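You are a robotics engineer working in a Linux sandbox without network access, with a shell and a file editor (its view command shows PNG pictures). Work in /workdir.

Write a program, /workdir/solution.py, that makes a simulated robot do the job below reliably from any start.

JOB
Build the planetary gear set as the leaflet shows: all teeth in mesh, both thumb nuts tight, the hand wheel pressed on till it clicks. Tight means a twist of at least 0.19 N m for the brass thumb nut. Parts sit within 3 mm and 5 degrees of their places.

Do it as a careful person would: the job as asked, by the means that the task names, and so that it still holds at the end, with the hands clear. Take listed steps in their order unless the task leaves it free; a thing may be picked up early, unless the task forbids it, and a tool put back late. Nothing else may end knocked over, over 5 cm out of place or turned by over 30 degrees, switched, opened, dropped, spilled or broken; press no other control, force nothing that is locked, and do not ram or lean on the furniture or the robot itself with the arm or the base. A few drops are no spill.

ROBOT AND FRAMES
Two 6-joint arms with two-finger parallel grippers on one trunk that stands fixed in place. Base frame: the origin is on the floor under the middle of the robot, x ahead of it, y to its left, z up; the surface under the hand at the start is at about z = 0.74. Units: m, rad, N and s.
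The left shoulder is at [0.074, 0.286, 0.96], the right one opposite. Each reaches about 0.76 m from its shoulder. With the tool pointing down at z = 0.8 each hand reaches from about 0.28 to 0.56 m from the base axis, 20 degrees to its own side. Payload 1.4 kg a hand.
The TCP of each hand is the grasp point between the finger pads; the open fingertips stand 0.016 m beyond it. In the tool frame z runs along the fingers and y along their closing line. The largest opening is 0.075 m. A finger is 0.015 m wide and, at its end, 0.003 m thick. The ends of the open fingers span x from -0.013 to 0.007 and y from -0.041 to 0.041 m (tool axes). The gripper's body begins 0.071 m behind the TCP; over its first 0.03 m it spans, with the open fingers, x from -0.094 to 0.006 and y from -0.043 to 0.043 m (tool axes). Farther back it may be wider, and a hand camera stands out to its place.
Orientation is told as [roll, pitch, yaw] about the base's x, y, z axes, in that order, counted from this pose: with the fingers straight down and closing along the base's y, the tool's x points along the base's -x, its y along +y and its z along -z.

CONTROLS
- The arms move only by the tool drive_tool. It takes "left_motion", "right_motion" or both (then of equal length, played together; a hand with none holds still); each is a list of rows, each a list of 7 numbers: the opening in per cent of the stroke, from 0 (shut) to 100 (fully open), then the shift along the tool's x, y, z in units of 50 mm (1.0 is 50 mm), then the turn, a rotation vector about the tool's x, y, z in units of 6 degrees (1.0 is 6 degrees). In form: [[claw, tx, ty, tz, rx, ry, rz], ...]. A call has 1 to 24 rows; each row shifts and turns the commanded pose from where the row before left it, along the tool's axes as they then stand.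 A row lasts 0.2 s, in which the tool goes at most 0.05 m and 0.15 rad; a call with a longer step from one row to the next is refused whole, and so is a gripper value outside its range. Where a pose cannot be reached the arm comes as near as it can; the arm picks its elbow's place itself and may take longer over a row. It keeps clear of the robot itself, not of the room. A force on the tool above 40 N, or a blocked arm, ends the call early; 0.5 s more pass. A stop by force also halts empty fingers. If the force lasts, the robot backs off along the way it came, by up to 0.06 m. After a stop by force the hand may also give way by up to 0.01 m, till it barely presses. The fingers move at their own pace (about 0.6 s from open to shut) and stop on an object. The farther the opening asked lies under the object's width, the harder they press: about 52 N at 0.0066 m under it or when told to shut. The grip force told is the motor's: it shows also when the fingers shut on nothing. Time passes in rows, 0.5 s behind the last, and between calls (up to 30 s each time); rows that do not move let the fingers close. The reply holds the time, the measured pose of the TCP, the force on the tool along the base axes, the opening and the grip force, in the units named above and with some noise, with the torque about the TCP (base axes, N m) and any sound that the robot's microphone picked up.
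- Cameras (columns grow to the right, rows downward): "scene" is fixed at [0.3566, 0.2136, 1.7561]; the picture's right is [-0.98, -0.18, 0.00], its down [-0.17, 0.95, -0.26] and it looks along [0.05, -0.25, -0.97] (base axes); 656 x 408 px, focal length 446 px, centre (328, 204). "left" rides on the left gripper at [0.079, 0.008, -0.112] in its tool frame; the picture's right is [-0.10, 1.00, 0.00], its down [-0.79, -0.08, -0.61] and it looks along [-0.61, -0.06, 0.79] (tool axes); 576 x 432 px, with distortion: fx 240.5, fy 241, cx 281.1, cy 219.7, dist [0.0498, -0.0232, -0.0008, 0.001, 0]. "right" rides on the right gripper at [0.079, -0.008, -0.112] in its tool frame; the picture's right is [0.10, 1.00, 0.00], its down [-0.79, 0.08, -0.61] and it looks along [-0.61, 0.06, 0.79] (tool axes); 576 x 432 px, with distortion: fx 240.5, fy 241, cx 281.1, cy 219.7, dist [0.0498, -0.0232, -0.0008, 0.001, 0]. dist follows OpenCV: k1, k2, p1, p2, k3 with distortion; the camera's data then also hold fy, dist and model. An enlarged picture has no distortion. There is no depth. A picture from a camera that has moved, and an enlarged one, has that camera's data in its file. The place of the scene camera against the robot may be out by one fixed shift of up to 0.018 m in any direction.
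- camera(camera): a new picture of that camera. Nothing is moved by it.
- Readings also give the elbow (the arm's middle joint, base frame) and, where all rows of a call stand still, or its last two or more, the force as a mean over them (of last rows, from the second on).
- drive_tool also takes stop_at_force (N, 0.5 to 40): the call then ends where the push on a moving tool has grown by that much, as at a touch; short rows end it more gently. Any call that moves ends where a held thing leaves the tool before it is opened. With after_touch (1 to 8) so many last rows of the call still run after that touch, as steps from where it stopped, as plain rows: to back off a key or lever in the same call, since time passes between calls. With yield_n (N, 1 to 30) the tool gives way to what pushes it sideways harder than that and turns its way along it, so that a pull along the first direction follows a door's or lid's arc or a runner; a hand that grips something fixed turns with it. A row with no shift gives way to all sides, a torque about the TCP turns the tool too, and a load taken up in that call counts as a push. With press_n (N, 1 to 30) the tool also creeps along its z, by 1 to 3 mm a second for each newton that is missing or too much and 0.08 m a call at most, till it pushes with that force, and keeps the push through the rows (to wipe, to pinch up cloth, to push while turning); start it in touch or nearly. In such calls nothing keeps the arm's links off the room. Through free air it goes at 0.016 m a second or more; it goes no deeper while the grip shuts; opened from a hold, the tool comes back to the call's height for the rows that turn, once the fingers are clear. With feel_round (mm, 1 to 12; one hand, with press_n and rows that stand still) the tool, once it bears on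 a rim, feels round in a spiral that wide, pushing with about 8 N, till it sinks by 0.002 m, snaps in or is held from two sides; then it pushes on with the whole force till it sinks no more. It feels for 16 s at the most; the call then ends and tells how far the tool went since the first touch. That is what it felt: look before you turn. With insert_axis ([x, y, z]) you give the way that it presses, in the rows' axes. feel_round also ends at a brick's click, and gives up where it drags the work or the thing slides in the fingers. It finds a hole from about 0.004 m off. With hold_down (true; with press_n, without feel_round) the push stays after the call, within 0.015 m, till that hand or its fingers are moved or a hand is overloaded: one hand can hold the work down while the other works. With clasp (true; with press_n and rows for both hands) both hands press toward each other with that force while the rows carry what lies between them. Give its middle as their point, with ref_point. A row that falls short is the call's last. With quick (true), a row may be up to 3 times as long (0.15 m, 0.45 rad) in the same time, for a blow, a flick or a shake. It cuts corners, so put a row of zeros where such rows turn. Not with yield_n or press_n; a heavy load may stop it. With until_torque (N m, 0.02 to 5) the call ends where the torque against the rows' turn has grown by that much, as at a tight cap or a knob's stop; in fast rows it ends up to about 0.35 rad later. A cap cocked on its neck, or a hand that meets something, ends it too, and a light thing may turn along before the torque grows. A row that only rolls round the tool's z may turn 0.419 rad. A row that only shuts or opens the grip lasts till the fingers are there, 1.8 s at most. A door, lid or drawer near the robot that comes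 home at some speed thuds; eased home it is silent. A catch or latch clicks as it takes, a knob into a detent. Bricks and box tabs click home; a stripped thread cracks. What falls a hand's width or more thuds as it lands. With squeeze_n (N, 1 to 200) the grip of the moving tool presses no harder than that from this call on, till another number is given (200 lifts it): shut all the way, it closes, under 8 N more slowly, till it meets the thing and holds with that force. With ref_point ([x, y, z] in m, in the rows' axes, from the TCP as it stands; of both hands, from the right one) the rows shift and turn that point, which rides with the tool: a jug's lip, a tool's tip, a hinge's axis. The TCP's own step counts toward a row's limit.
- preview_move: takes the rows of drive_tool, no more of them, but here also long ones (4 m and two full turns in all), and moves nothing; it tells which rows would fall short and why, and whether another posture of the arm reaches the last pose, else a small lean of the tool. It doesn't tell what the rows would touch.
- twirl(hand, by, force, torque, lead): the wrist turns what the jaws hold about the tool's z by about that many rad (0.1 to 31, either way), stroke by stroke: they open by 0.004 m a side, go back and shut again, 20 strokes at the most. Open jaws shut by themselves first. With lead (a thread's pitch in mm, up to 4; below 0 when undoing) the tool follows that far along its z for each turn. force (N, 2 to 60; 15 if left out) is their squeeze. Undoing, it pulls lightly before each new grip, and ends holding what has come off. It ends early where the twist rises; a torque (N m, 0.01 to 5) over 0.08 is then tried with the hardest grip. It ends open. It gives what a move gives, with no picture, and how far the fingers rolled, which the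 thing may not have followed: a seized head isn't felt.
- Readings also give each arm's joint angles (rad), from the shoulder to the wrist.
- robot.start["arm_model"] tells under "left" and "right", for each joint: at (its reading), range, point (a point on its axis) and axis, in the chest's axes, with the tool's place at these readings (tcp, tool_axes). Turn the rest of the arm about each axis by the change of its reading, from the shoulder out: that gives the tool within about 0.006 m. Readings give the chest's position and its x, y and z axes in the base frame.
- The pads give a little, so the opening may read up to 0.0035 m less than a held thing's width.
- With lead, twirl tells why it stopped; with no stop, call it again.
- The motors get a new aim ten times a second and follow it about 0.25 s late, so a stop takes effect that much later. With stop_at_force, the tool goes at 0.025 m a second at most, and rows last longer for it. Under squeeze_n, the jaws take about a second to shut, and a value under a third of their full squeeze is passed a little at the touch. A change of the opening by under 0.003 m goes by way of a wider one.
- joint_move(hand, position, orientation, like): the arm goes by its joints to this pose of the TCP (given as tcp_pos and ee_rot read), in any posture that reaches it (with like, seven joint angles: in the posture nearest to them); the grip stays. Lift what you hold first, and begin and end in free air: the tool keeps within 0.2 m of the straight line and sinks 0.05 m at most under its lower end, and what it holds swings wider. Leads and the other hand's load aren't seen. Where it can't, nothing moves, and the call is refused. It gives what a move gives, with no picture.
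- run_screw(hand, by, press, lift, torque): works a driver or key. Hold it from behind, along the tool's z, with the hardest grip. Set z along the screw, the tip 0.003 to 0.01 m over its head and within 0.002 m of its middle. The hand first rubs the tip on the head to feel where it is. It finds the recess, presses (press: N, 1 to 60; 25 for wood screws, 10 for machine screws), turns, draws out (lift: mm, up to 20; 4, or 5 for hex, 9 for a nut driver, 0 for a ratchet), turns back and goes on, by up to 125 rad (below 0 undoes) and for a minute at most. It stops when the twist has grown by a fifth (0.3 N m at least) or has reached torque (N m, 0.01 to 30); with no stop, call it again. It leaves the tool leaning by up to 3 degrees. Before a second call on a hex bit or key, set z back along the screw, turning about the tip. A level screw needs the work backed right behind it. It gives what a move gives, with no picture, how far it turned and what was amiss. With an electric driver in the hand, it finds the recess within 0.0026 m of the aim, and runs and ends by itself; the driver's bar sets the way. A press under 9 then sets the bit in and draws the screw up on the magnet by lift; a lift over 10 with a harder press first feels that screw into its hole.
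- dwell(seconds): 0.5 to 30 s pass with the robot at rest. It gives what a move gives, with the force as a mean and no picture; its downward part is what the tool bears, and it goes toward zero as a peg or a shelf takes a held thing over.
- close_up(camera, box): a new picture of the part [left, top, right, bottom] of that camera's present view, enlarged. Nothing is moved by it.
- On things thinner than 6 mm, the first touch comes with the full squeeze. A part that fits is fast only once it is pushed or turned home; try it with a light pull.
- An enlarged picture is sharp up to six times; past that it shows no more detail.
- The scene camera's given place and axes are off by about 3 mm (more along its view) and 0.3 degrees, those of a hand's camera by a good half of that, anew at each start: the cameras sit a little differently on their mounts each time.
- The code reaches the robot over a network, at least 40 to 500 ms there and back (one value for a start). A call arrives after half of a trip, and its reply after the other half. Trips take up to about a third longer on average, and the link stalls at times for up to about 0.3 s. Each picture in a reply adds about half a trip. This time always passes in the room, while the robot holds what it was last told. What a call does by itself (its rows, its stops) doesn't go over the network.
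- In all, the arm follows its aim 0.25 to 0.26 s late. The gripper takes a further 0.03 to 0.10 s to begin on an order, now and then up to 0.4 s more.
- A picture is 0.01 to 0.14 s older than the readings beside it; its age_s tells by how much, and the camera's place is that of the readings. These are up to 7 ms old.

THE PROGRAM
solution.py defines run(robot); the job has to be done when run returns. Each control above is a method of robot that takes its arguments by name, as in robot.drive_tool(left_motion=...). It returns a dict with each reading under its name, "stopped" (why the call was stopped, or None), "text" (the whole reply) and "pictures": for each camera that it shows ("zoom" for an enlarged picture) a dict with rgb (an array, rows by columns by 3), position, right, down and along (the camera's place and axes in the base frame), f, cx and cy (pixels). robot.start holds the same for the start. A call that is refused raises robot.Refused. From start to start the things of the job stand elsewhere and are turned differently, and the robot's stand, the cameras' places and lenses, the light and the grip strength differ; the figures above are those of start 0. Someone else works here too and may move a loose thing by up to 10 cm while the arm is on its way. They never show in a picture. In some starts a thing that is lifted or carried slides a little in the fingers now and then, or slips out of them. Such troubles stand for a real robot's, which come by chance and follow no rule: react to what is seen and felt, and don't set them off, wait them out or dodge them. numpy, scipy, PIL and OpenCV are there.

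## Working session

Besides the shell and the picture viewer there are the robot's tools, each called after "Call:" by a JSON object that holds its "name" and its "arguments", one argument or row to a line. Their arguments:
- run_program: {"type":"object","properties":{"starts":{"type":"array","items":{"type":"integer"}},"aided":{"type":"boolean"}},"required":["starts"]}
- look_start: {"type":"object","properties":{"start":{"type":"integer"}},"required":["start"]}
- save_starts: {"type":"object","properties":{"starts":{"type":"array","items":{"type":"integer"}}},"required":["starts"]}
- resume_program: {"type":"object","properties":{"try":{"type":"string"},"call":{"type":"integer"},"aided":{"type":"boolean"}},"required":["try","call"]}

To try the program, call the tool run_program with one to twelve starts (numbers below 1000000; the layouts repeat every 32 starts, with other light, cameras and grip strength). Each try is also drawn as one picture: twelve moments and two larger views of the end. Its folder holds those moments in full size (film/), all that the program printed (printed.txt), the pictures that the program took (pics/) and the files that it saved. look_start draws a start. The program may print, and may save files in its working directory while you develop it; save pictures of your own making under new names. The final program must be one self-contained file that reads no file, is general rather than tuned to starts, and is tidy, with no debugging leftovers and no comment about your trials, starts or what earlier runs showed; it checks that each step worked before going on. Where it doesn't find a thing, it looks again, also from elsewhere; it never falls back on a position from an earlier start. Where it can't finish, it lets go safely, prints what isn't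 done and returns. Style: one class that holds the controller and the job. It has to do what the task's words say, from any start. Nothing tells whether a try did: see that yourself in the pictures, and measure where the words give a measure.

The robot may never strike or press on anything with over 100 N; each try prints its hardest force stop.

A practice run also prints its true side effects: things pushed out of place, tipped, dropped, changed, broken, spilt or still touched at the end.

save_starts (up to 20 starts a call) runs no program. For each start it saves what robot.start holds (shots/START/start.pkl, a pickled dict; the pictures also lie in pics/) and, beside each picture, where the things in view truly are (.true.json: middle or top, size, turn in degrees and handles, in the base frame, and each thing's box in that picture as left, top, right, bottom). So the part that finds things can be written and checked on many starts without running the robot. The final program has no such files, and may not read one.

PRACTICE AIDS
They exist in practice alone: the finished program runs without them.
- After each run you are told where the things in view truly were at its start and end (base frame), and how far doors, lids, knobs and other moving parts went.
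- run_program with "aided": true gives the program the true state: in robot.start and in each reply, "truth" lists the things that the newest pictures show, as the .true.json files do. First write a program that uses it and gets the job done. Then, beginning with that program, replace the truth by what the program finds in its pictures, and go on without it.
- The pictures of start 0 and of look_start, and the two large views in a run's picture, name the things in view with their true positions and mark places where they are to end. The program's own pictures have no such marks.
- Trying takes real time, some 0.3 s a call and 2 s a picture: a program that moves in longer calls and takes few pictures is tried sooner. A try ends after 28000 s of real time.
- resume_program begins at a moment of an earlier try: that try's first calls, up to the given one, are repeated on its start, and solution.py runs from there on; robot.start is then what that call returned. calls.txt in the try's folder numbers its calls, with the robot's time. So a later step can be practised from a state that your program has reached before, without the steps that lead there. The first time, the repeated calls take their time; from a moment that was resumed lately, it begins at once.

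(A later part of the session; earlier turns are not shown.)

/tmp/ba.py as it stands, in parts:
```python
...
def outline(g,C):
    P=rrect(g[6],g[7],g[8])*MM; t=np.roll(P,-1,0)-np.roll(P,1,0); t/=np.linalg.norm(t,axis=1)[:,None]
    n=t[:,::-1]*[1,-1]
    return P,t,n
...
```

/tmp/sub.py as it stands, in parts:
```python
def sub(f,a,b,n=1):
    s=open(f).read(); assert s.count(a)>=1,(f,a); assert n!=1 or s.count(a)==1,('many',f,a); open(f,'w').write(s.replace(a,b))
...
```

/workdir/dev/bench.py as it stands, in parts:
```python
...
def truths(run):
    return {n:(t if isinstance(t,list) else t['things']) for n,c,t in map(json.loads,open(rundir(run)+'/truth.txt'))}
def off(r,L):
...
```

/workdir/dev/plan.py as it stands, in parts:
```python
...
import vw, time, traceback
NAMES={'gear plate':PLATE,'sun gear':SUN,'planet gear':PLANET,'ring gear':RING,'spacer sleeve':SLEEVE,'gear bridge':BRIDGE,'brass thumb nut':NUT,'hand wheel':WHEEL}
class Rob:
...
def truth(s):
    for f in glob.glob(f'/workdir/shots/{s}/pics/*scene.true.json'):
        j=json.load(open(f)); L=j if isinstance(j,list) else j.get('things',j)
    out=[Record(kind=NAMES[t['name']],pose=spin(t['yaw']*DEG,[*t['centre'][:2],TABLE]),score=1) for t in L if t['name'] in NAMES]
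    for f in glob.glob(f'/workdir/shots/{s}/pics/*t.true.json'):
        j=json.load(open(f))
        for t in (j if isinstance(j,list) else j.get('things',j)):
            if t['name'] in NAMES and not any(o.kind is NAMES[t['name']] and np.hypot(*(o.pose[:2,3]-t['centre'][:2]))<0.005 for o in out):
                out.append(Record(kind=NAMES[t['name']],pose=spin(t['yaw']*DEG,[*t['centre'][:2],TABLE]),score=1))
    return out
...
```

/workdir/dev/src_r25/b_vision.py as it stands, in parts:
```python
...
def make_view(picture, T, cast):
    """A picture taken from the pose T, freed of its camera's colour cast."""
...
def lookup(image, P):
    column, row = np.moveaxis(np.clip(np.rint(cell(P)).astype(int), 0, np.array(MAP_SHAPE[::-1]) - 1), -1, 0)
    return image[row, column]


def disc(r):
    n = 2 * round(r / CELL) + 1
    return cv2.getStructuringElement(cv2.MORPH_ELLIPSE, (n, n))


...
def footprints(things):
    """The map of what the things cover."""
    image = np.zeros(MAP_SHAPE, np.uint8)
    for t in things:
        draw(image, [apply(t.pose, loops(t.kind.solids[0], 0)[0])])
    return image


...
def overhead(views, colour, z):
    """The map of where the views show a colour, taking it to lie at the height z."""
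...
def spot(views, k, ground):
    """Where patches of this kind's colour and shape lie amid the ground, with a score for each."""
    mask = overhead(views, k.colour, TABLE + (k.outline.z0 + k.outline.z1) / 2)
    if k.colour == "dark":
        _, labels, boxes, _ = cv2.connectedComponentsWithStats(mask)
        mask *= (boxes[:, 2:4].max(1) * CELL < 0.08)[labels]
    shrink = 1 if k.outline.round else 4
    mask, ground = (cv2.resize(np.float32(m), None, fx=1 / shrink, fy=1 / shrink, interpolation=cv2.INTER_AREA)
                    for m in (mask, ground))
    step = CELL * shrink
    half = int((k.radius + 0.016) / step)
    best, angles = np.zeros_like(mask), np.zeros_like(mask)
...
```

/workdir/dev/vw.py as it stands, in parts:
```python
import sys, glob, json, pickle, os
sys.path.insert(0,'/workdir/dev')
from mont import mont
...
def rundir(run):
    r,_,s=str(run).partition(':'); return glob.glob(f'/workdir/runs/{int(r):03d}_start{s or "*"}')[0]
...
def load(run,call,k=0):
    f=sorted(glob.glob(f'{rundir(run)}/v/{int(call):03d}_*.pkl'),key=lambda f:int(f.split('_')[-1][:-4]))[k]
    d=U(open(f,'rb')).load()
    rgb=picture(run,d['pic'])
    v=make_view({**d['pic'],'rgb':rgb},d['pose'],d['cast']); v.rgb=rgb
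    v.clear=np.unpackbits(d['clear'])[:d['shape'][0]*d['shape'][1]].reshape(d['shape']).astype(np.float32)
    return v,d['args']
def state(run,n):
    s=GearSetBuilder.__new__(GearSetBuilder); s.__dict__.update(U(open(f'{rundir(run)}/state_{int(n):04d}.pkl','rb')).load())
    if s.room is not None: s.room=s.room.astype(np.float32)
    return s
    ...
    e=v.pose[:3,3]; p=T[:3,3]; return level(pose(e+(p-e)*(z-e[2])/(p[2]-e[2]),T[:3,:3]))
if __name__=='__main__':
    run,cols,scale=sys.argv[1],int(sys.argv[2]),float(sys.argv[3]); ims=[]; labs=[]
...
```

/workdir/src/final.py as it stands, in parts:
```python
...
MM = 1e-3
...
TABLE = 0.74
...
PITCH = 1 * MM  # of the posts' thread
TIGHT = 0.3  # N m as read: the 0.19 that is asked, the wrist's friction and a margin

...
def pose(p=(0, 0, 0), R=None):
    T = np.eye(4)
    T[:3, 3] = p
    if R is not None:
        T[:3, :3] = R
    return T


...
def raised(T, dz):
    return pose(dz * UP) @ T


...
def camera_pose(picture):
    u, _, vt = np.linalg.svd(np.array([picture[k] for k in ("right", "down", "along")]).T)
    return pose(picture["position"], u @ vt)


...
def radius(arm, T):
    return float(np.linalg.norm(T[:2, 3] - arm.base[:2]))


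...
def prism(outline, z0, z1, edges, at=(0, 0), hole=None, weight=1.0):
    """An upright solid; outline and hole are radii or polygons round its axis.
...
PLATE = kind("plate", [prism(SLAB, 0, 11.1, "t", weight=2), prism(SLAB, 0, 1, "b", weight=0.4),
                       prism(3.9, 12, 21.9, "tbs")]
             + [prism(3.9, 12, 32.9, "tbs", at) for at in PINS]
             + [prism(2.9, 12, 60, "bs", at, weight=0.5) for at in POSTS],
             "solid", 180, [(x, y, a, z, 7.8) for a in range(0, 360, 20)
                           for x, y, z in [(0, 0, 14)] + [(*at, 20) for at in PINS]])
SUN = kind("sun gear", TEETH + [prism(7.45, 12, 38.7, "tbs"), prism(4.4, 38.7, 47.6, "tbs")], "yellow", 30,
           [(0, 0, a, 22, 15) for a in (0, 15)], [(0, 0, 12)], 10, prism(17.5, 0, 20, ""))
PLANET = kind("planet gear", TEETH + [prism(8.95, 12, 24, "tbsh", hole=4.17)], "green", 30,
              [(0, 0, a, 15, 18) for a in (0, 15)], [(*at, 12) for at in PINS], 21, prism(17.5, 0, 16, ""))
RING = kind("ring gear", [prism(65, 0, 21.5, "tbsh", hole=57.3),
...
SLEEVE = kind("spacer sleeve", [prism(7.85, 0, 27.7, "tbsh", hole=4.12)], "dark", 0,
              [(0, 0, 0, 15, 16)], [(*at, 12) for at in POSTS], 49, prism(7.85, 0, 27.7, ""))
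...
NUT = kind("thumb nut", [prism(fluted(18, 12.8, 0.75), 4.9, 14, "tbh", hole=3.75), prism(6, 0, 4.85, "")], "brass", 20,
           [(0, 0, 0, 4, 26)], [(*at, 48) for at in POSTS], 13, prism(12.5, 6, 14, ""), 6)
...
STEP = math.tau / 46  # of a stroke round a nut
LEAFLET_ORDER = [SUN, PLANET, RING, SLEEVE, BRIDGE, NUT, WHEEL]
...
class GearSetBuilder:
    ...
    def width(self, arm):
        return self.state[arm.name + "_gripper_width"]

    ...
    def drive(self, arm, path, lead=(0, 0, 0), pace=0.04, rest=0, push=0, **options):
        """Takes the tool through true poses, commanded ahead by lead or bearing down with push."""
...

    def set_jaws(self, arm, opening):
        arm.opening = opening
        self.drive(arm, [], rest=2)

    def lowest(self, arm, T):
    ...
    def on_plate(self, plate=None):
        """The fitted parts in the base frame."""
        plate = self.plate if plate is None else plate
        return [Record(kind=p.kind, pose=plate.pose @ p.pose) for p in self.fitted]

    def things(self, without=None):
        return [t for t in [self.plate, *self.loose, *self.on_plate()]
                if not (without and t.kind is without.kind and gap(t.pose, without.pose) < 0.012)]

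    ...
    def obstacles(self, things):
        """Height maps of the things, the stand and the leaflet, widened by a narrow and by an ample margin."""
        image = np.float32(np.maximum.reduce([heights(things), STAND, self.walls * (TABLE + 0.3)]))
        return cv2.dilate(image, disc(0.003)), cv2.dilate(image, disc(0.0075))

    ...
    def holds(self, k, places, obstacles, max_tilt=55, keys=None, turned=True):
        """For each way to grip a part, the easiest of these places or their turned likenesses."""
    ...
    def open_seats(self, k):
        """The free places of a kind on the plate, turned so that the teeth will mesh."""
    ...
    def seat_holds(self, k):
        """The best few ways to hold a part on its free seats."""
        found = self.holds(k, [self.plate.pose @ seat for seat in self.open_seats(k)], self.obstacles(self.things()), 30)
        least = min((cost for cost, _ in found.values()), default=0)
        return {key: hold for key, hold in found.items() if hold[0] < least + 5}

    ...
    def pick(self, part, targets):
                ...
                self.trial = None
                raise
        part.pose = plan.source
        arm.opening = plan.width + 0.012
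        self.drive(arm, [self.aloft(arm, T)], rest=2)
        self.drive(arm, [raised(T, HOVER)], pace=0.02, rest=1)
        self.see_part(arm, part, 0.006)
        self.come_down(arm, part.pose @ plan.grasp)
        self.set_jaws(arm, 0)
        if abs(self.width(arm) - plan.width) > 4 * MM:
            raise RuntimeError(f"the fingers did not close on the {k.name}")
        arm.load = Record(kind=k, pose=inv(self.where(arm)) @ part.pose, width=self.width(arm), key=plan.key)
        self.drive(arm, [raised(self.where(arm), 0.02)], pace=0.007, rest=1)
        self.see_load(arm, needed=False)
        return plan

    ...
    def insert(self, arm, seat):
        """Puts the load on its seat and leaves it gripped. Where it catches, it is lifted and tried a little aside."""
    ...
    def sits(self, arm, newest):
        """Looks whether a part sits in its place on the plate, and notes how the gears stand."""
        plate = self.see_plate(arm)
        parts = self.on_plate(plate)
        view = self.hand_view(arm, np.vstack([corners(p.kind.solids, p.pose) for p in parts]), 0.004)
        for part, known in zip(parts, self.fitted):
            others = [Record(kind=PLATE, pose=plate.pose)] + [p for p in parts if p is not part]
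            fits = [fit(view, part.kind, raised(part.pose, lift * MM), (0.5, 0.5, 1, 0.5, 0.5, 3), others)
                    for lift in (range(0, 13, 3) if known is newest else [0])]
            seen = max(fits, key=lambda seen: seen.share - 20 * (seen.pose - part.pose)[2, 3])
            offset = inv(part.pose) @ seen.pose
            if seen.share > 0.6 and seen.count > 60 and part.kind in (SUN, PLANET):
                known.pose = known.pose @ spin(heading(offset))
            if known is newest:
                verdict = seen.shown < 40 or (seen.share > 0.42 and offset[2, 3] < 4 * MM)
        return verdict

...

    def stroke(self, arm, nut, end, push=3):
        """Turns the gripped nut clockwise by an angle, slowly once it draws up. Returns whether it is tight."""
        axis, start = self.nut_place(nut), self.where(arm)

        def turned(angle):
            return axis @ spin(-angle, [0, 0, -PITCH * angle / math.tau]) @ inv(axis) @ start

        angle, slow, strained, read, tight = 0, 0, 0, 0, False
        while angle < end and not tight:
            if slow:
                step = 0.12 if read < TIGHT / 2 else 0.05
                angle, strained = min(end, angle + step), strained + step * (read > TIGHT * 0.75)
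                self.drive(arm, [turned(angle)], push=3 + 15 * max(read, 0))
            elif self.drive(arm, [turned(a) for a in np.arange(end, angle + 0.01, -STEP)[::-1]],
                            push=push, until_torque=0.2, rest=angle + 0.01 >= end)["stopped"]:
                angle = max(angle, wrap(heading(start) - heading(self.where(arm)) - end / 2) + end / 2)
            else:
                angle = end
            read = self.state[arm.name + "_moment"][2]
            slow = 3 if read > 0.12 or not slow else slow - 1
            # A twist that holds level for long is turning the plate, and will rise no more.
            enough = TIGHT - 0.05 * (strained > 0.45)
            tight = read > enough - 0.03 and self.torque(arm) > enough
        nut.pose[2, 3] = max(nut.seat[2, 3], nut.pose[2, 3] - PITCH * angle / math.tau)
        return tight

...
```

```bash
cd /workdir; sed -n '189,207p' runs/025_start39/log.txt | sed 's/ cpu .*//' | cut -c1-190; echo; sed -n '188,218p' runs/025_start75/log.txt | sed 's/ cpu .*//' | cut -c1-190; echo;  sed -n '306,318p' runs/025_start14/log.txt | sed 's/ cpu .*//' | cut -c1-190
```

```text
[373-377] survey (362.2 29.6 740.0 yaw 100.9 lean 0.0) sp(192,206|0.79) th(447,-133|0.78) br(320,180|0.80) th(327,-123|0.78) ha(570,-161|0.73)
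   [380] spacer sleeve 0.88/133 d [ -3.3 -23.8   0.2] r [-0.   0.4  0. ] at (189.2 182.5 740.2 yaw -0.0 lean 0.4) TRUE [ 4.7 -8.5 -0.1] tilt 0
   [382] spacer sleeve 0.97/145 d [-0.5  0.1  0.6] r [ 0.   0.4 -0. ] at (188.7 182.6 740.8 yaw -0.0 lean 0.4) TRUE [ 5.2 -8.6 -0.6] tilt 0
A step has failed: the right arm fell short (None).
STATE 383 t 586.4 19:06:17
[386-391] survey (362.2 29.6 740.0 yaw 100.9 lean 0.0) sp(192,206|0.79) th(447,-133|0.78) br(320,180|0.80) th(327,-123|0.78) ha(570,-161|0.73)
[391-391] free_spot spacer sleeve (240.0 0.0 740.0 yaw -30.0 lean 0.0)
   [393] spacer sleeve 0.24/35 d [-30.4  -3.4   0.2] r [-0.1  0.3  0. ] at (162.1 202.8 740.2 yaw 0.0 lean 0.3) TRUE [ 31.8 -28.9  -0.1] tilt 0
A step has failed: the spacer sleeve is not where it was.
STATE 393 t 607.7 19:06:46
[396-400] survey (362.2 29.6 740.0 yaw 100.9 lean 0.0) th(447,-133|0.78) br(320,180|0.80) th(327,-123|0.78) ha(570,-161|0.73) sp(189,184|0.66)
[400-400] free_spot spacer sleeve (240.0 0.0 740.0 yaw -30.0 lean 0.0)
   [402] spacer sleeve 0.80/119 d [-1.7 -1.3 -0.8] r [-0.2 -0.  -0. ] at (187.7 182.3 739.2 yaw -0.0 lean 0.2) TRUE [ 6.3 -8.3  0.9] tilt 0
   [405] spacer sleeve 0.11/10 d [  7.2 -15.3   0. ] r [-0.  0. -0.] at (194.9 166.9 739.3 yaw -15.0 lean 0.0) TRUE [64.1 53.1  0.9] tilt 0
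A step has failed: the spacer sleeve is not where it was.
STATE 405 t 626.9 19:07:16
[408-412] survey (362.2 29.6 740.0 yaw 100.9 lean 0.0) sp(252,202|0.83) th(447,-133|0.78) br(320,180|0.80) th(327,-123|0.78) ha(570,-161|0.73)
   [414] spacer sleeve 0.90/124 d [ 0.9 27.7 -0.6] r [-0.  0.  0.] at (253.4 229.4 739.4 yaw 0.0 lean 0.0) TRUE [ 5.6 -9.4  0.8] tilt 0
   [416] spacer sleeve 0.91/139 d [ 0.2  0.4 -0.5] r [-0.1  0.2  0. ] at (253.6 229.8 738.9 yaw 0.0 lean 0.2) TRUE [ 5.3 -9.9  1.3] tilt 0

STATE 377 t 574.6 19:06:26
[377-382] survey (397.4 -4.7 740.0 yaw 94.9 lean 0.0) th(310,-202|1.00) ha(674,-107|1.00) th(630,-271|0.98) br(337,-160|0.79) sp(231,-190|0.56) sp(228,300|0.50)
   [385] spacer sleeve 0.36/54 d [-3.4 -2.8  0. ] r [-0.  -0.3  0. ] at (227.4 -193.3 740.0 yaw 0.0 lean 0.3) TRUE [ 25.7 314.3   0.1] tilt 0
A step has failed: the spacer sleeve is not where it was.
STATE 385 t 592.4 19:06:48
[388-392] survey (397.4 -4.7 740.0 yaw 94.9 lean 0.0) th(310,-202|1.00) ha(674,-106|1.00) th(630,-271|0.98) br(337,-160|0.79) sp(228,300|0.50)
   [397] spacer sleeve 0.83/126 d [ 2.1 -5.7 -0.6] r [-0.   0.1  0. ] at (276.4 79.1 739.4 yaw -0.0 lean 0.1) TRUE [-7.4 -5.1  0.7] tilt 0
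   [400] spacer sleeve 0.91/139 d [ 0.8 -0.7 -1. ] r [-0.   0.1  0. ] at (277.1 78.3 738.4 yaw -45.0 lean 0.1) TRUE [-8.1 -4.3  1.7] tilt 0
[400-400] settle err [0.6 0.2 0.9] 0.4 lead [-1.4  0.5 -0.1]
[400-402] descend err [-0.7  0.8  0.5] 0.4 lead [-1.3  0.8 -1. ]
[402-404] settle err [-0.3  0.6 -1.1] 0.1 lead [ 0.3 -0.2  0.2]
   [407] spacer sleeve 0.74/49 d [-0.3  0.1 -0.2] r [0.1 0.7 0. ] at (276.4 79.1 756.2 yaw -45.0 lean 1.0) TRUE [-8.6 -4.9  1. ] tilt 0
[395-407] pick spacer sleeve left tilt 0 cost 3.1 w 14.8
   [409] spacer sleeve 0.76/50 d [ 0.1 -0.7 -0.2] r [-0.  -0.7  0. ] at (391.4 79.9 815.3 yaw -54.9 lean 1.2) TRUE [-8.2 -8.1  1.9] tilt 1
   [410] plate 0.83/456 d [ 0.3  1.3 -1. ] r [0.3 0.1 0. ] at (397.7 -3.4 739.0 yaw 94.9 lean 0.3) TRUE [-7.8 -8.7  1. ] tilt 0
   [412] spacer sleeve 0.79/52 d [ 0.4 -0.6 -0.1] r [ 0.   0.3 -0. ] at (391.2 82.0 811.0 yaw -54.8 lean 0.3) TRUE [-8.3 -8.   2.2] tilt 0
   [413] plate 0.82/455 d [ 0.5 -0.1 -1.1] r [0.2 0.1 0. ] at (398.1 -3.5 738.9 yaw 94.9 lean 0.3) TRUE [-8.2 -8.6  1.1] tilt 0
[413-416] descend err [ 0.6 -0.   1.4] 0.3 lead [-0.7  0.1 -1.1]
[413-423] lower True err [ 1.  -1.1 -1.4] 0.3 lead [-1.8  1.2 -2.4] F [0.6, 0.0, 2.2]
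[407-423] insert spacer sleeve (0, 0, 0) elbow 1.34 t 641.7
   [427] plate 0.74/426 d [-0.7 -0.6 -0.7] r [ 0.3 -0.  -0.1] at (397.4 -4.1 739.3 yaw 94.8 lean 0.3) TRUE [-7.6 -7.9  0.7] tilt 0
[426-428] sits spacer sleeve True ['0.79/135', '0.54/135', '0.72/135', '0.54/135', '0.51/137']
STATE 428 t 645.5 19:08:35
[428-432] survey (397.4 -4.1 740.0 yaw 94.8 lean 0.0) th(310,-202|1.00) ha(674,-106|1.00) th(630,-271|0.98) br(337,-160|0.79) sp(394,34|0.64)
A step has failed: the spacer sleeve cannot be gripped as it lies.
STATE 432 t 653.0 19:08:45
[432-435] survey (397.4 -4.1 740.0 yaw 94.8 lean 0.0) th(310,-202|1.00) ha(674,-107|1.00) th(630,-271|0.98) br(337,-160|0.79)
   [447] spacer sleeve 0.93/141 d [-0.2 -8.3  0.1] r [-0.   0.5 -0. ] at (257.8 129.0 740.1 yaw -0.0 lean 0.5) TRUE [-4.9 -8.   0.1] tilt 0
   [450] spacer sleeve 0.87/132 d [ 0.6  0.6 -0.6] r [ 0.3 -0.1 -0. ] at (258.3 129.6 739.5 yaw 105.0 lean 0.3) TRUE [-5.4 -8.6  0.7] tilt 0
[450-451] settle err [-0.9 -0.1 -1.8] 0.1 lead [ 3.2 -0.1 -2. ]
[451-453] descend err [ 1.7 -0.2 -0.7] 0.1 lead [ 0.7  0.4 -2.9]

   [670] thumb nut 0.97/227 d [-1.4 -1.  -1. ] r [-0.2  0.  -0.3] at (635.8 -55.8 739.0 yaw -0.3 lean 0.2) TRUE [ 7.2 -4.3  1. ] tilt 0
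   [673] thumb nut 0.93/216 d [ 0.3 -0.1 -0.6] r [-0.2  0.2 -0.1] at (636.1 -55.9 738.4 yaw 19.6 lean 0.2) TRUE [ 6.9 -4.1  1.6] tilt 0
[673-674] settle err [-1.8 -1.  -4. ] 0.1 lead [-1.2  0.6 -0.9]
[674-676] descend err [ 0.8 -0.5 -0.4] 0.4 lead [-1.3  0.8 -3.7]
[676-679] settle err [0.9 0.4 1.4] 0.4 lead [ 0.  -0.1 -3.1]
   [682] thumb nut 0.96/170 d [-0.2  0.9 -0.6] r [-0.1  0.2  0.1] at (630.9 -57.0 750.3 yaw 19.7 lean 1.1) TRUE [ 6.  -5.   1.7] tilt 1
[667-682] pick thumb nut right tilt 40 cost 8.3 w 24.4
   [683] !! stopped in row 7 (right hand): the held thing left the tool; the commanded pose is now the measured one | ["right joints allow a turn about the tool's z of: [1.92, -2.269]", 'sto
A step has failed: the right hand has lost its hold.
STATE 683 t 1127.3 19:26:46
[686-693] survey (392.8 32.5 740.0 yaw 84.9 lean 0.0) th(627,-46|0.99) ha(568,-158|0.99)
[693-693] free_spot thumb nut (420.0 200.0 740.0 yaw -20.0 lean 0.0)
   [696] thumb nut 0.96/224 d [-1.4 -1.  -1.1] r [-0.1  0.1  0.7] at (625.4 -46.8 738.9 yaw 0.7 lean 0.2) TRUE [ 6.6 -4.3  1.1] tilt 0
```

```bash
cd /workdir; python3 - <<'E'
import sys,re; sys.path.insert(0,'dev')
from sub import *
sub(C,'''    def set_jaws(self, arm, opening):
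        arm.opening = opening
        self.drive(arm, [], rest=2)
''','''    def set_jaws(self, arm, opening, squeeze=FULL_SQUEEZE):
        arm.opening = opening
        self.drive(arm, [], rest=2, squeeze_n=squeeze)
''')
sub(A,'''TIGHT = 0.3''','''LIGHT_SQUEEZE, FULL_SQUEEZE = 12, 200  # N
TIGHT = 0.3''')
sub(C,'def stroke(self, arm, nut, end, push=3):','def stroke(self, arm, nut, end):')
sub(C,'''                self.drive(arm, [turned(angle)], push=3 + 15 * max(read, 0))
            elif self.drive(arm, [turned(a) for a in np.arange(end, angle + 0.01, -STEP)[::-1]],
                            push=push, until_torque=0.2, rest=angle + 0.01 >= end)["stopped"]:''','''                self.drive(arm, [turned(angle)], push=3 + 15 * max(read, 0), squeeze_n=FULL_SQUEEZE)
            elif self.drive(arm, [turned(a) for a in np.arange(end, angle + 0.01, -STEP)[::-1]],
                            push=3, until_torque=0.2)["stopped"]:''')
sub(C,'while angle < end and not tight:','while angle < end - 0.02 and not tight:')
sub(C,'''            self.set_jaws(arm, 0)
            if abs(self.width(arm) - NUT.handles''','''            # A light grip gives way, so that the plate is not dragged about while the nut runs free.
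            free = nut.pose[2, 3] - nut.seat[2, 3] > PITCH * span / math.tau
            self.set_jaws(arm, 0, LIGHT_SQUEEZE if free else FULL_SQUEEZE)
            if abs(self.width(arm) - NUT.handles''')
sub(C,'''        found = self.holds(k, [self.plate.pose @ seat for seat in self.open_seats(k)], self.obstacles(self.things()), 30)
''','''        seats = [self.plate.pose @ seat for seat in self.open_seats(k)]
        others = [self.plate, *self.on_plate()] + [p for p in self.loose if p.kind is not k or p.pose[2, 3] < TABLE + 0.006]
        found = self.holds(k, seats, self.obstacles(others), 30)
''')
sub(C,'''(seen.share > 0.42 and offset[2, 3] < 4 * MM)''','''(seen.share > (0.3 if part.kind is SLEEVE else 0.5) and offset[2, 3] < 4 * MM)''')
E
cat > dev/surv.py <<'E'
"""Replays the surveys of runs and compares the finds with the truth."""
import sys,re; sys.path.insert(0,'/workdir/dev')
from vw import *
import vw
def surveys(run,every=1):
    d=rundir(run); TR=[json.loads(l) for l in open(d+'/truth.txt')]; F=sorted(glob.glob(d+'/pics/*.json'),key=lambda f:int(f.split('/')[-1].split('_')[0])); F=[f for f in F if not f.endswith('true.json') and not f.split('/')[-1].startswith('000')]
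    assert len(F)==len(TR),(len(F),len(TR))
    at={t[0]:i for i,t in enumerate(TR)}; st=None; k=0
    for l in open(d+'/log.txt'):
        if l.startswith('STATE'): st=int(l.split()[1])
        m=re.match(r'\[(\d+)-(\d+)\] survey',l)
        if m and st:
            k+=1
            if k%every: continue
            s=state(run,st); n=int(m[2]); views=[]; things={}
            for c in (n-2,n-1,n):
                f=F[at[c]]; j=json.load(open(f)); rgb=cv2.imread(f[:-4]+'png')[...,::-1].copy()
                v=make_view({**j,'rgb':rgb},raised(camera_pose(j),s.scene.lift),s.scene.cast); v.rgb=rgb; views.append(v)
                t=TR[at[c]][2]
                for x in (t if isinstance(t,list) else t['things']): things[(x['name'],tuple(x['centre']))]=x
            yield n,s,views,list(things.values())
def score(run,every=3):
    out=[]
    for n,s,views,T in surveys(run,every):
        mat=cv2.morphologyEx(overhead(views,"mat",TABLE),cv2.MORPH_OPEN,disc(0.003)); plate=footprints([s.plate])
        P=[t for t in T if t['name']=='gear plate']
        if not P: continue
        off=np.array(P[0]['centre'][:2])-s.plate.pose[:2,3]
        for k in [PLATE]+LEAFLET_ORDER:
            true=[np.array(t['centre'][:2])-off for t in T if k.name in t['name'] and (k is PLATE or t['centre'][2]<0.74+k.height/2+0.005)]
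            if not true: continue
            fs=spot(views,k,mat if k is PLATE else mat|plate); used=set()
            for p in true:
                d=[np.linalg.norm(f.pose[:2,3]-p) for f in fs]
                if d and min(d)<0.035: i=int(np.argmin(d)); used.add(i); out.append((run,n,k.name,'hit',fs[i].score,d[i]*1e3))
                else: out.append((run,n,k.name,'miss',0,0))
            for i,f in enumerate(fs):
                if i not in used and not lookup(plate,f.pose[:3,3]) and not any(np.linalg.norm(f.pose[:2,3]+off-t['centre'][:2])<0.02 for t in T) and min(radius(a,f.pose) for a in s.arms)<0.78: out.append((run,n,k.name,'false',f.score,0))
    return out
def report(R):
    for k in [PLATE]+LEAFLET_ORDER:
        H=np.array([r[4:] for r in R if r[2]==k.name and r[3]=='hit']); Fa=[r[4] for r in R if r[2]==k.name and r[3]=='false']; M=[r[0] for r in R if r[2]==k.name and r[3]=='miss']
        print(k.name.ljust(14),len(H),'score min/5/50',np.percentile(H[:,0],[0,5,50]).round(2).tolist(),'err 50/95/max',np.percentile(H[:,1],[50,95,100]).round(1).tolist(),'false',len(Fa),np.round(sorted(Fa)[-3:],2).tolist(),'miss',len(M),sorted(set(M)))
if __name__=='__main__':
    report([r for run in sys.argv[1:] for r in score(run)])
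E
RUNS="25:6 25:39 25:42 25:14 25:15 25:32 25:36 25:41 25:45 25:66 25:69 25:75 24:1 24:34 24:35 24:37 24:8 24:43 24:12"
timeout 280 python3 dev/surv.py $RUNS; cp src/b_vision.py /tmp/b_old.py; python3 - <<'E'
import sys,re; sys.path.insert(0,'dev')
from sub import *
sub(B,'''    mask = overhead(views, k.colour, TABLE + (k.outline.z0 + k.outline.z1) / 2)
''','''    mask = overhead(views, k.colour, TABLE + k.outline.z0) & overhead(views, k.colour, TABLE + k.outline.z1)
''')
sub(A,'prism(17.5, 0, 20, "")','prism(17.5, 0, 12.5, "")'); sub(A,'prism(17.5, 0, 16, "")','prism(17.5, 0, 12.5, "")')
E
timeout 280 python3 dev/surv.py $RUNS
```

```text
plate          123 score min/5/50 [0.73, 0.74, 0.91] err 50/95/max [1.6, 9.0, 14.8] false 59 [0.62, 0.62, 0.62] miss 0 []
sun gear       24 score min/5/50 [0.72, 0.86, 0.98] err 50/95/max [1.2, 5.0, 11.2] false 1 [0.51] miss 0 []
planet gear    166 score min/5/50 [0.55, 0.92, 0.99] err 50/95/max [1.5, 3.8, 16.5] false 2 [0.5, 0.71] miss 0 []
ring gear      56 score min/5/50 [0.51, 0.59, 0.96] err 50/95/max [1.4, 10.5, 18.0] false 0 [] miss 0 []
spacer sleeve  132 score min/5/50 [0.54, 0.59, 0.81] err 50/95/max [2.0, 6.9, 13.5] false 26 [0.81, 0.81, 0.81] miss 8 ['25:75']
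bridge         81 score min/5/50 [0.69, 0.76, 0.79] err 50/95/max [2.1, 4.5, 5.4] false 0 [] miss 0 []
thumb nut      190 score min/5/50 [0.66, 0.78, 0.99] err 50/95/max [1.4, 3.6, 15.9] false 155 [0.66, 0.67, 1.0] miss 3 ['25:39']
hand wheel     119 score min/5/50 [0.71, 0.87, 0.99] err 50/95/max [1.6, 16.5, 20.6] false 27 [0.73, 0.73, 0.73] miss 0 []
plate          123 score min/5/50 [0.74, 0.84, 0.9] err 50/95/max [1.7, 4.5, 12.1] false 67 [0.61, 0.61, 0.61] miss 0 []
sun gear       24 score min/5/50 [0.81, 0.82, 0.94] err 50/95/max [1.4, 3.7, 4.2] false 0 [] miss 0 []
planet gear    166 score min/5/50 [0.56, 0.85, 0.9] err 50/95/max [1.4, 3.5, 6.2] false 0 [] miss 0 []
ring gear      56 score min/5/50 [0.77, 0.77, 0.9] err 50/95/max [1.2, 3.1, 3.5] false 0 [] miss 0 []
spacer sleeve  61 score min/5/50 [0.46, 0.46, 0.54] err 50/95/max [1.2, 2.9, 3.8] false 7 [0.56, 0.56, 0.58] miss 79 ['24:12', '24:34', '24:37', '24:8', '25:14', '25:32', '25:36', '25:41', '25:45', '25:6', '25:66', '25:69', '25:75']
bridge         81 score min/5/50 [0.7, 0.72, 0.76] err 50/95/max [1.9, 3.1, 4.5] false 0 [] miss 0 []
thumb nut      190 score min/5/50 [0.54, 0.83, 0.92] err 50/95/max [1.4, 3.4, 16.2] false 119 [0.53, 0.53, 0.98] miss 3 ['25:39']
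hand wheel     119 score min/5/50 [0.76, 0.83, 0.87] err 50/95/max [1.5, 3.4, 16.5] false 0 [] miss 0 []
```

```bash
cd /workdir; ls; ls src dev; wc -l src/*.py; cat src/mk.sh; cat dev/go.sh; cat src/cfg.py
```

```text
dev
pics
runs
shots
solution.py
src
start0
dev:
__pycache__
bench.py
cal0.py
cal0_left.pkl
cal0_right.pkl
chk.py
ctx.sh
dbg.py
drift.py
geo.py
go.sh
kin.py
lib.py
log.sh
mont.py
plan.py
show.py
slides.py
src_before_r20
src_r20
src_r23
src_r24
src_r25
stand.py
sub.py
surv.py
vis.py
vw.py

src:
a_base.py
b_vision.py
c_job.py
cfg.py
d_dev.py
final.py
mk.sh
   401 src/a_base.py
   281 src/b_vision.py
   941 src/c_job.py
    36 src/cfg.py
    92 src/d_dev.py
  1618 src/final.py
  3369 total
cd /workdir/src; cat a_base.py b_vision.py c_job.py > final.py; if [ "$1" = final ]; then cp final.py ../solution.py; else cat final.py d_dev.py > ../solution.py; fi; python3 -c "import ast;ast.parse(open('../solution.py').read())"
#!/bin/sh
# go.sh RUN:START CALL STEPS MAXTROUBLES MINUTES
if [ "$1" = 0 ]; then S=None; else S="'/workdir/runs/$(printf %03d ${1%%:*})_start${1##*:}/state_$(printf %04d $2).pkl'"; fi
cat > /workdir/src/cfg.py <<EOT
STATE=$S
def main(d):
    d.troubles=0
    for i in range($3):
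        d.save(); print('STATE',_DEV.n,'t',d.state['clock'],_time.strftime('%H:%M:%S'))
        if _time.time()>$(( $(date +%s) + 60*${5:-70} )): print('OUT OF TIME'); break
        try:
            if d.attempt(d.step): print('FINISHED'); break
        except Exception:
            _tb.print_exc(file=_sys.stdout); d.troubles+=3
        if d.troubles>=${4:-4}: break
    d.save(); print('STATE',_DEV.n,'t',d.state['clock'])
EOT
sh /workdir/src/mk.sh
STATE=None
def main(d):
    d.troubles=0
    for i in range(70):
        d.save(); print('STATE',_DEV.n,'t',d.state['clock'],_time.strftime('%H:%M:%S'))
        if _time.time()>1797970277: print('OUT OF TIME'); break
        try:
            if d.attempt(d.step): print('FINISHED'); break
        except Exception:
            _tb.print_exc(file=_sys.stdout); d.troubles+=3
        if d.troubles>=10: break
    d.save(); print('STATE',_DEV.n,'t',d.state['clock'])
SETS=[('A',200,3,1),('B',12,3,1),('C',200,9,1),('D',20,8,1),('E',6,1,1),('F',200,3,2)]
def _exp(self, arm, nut, end, push=3, SETS=SETS, old=Dev.stroke, box={'i':0}):
    if nut.pose[2,3]-nut.seat[2,3] < 0.9*MM: return old(self, arm, nut, end)
    name,sq,push,fine=SETS[box['i']%6]; box['i']+=1
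    before=self.plate.pose; axis,start=self.nut_place(nut),self.where(arm)
    turned=lambda a: axis@spin(-a,[0,0,-PITCH*a/math.tau])@inv(axis)@start
    w=self.width(arm); g=self.state[arm.name+'_gripper_force']
    r=self.drive(arm,[turned(a) for a in np.linspace(0,end,round(end/STEP)*fine+1)[1:]],push=push,until_torque=0.25)
    nut.pose[2,3]-=PITCH*end/math.tau
    _DEV.exp=(name,before,nut,self.trial,w,g,r[arm.name+'_moment'],(self.where(arm)-turned(end))[:3,3]*1e3,r['stopped'])
    return False
def _jaws(self, arm, opening, SETS=SETS, box=_exp.__defaults__[3]):
    slack=[p for p in self.fitted if not p.home]
    if opening==0 and slack and slack[0].pose[2,3]-slack[0].seat[2,3]>=0.9*MM:
        arm.opening=0; self.drive(arm,[],rest=2,squeeze_n=SETS[box['i']%6][1])
    elif slack: arm.opening=opening; self.drive(arm,[],rest=2,squeeze_n=200)
    else: GearSetBuilder.set_jaws(self,arm,opening)
def _see(self, arm):
    r=GearSetBuilder.see_plate(self,arm)
    if getattr(_DEV,'exp',None):
        name,before,nut,trial,w,g,M,err,st=_DEV.exp; _DEV.exp=None
        print('EXP',name,trial[1],trial[2],f"{gap(before@nut.seat,self.plate.pose@nut.seat)*1e3:.1f} {wrap(heading(self.plate.pose)-heading(before))/DEG:.1f} w {w*1e3:.1f} g {g} M {M} err {err} {st}")
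    return r
Dev.stroke=_exp; Dev.set_jaws=_jaws; Dev.see_plate=_see
```

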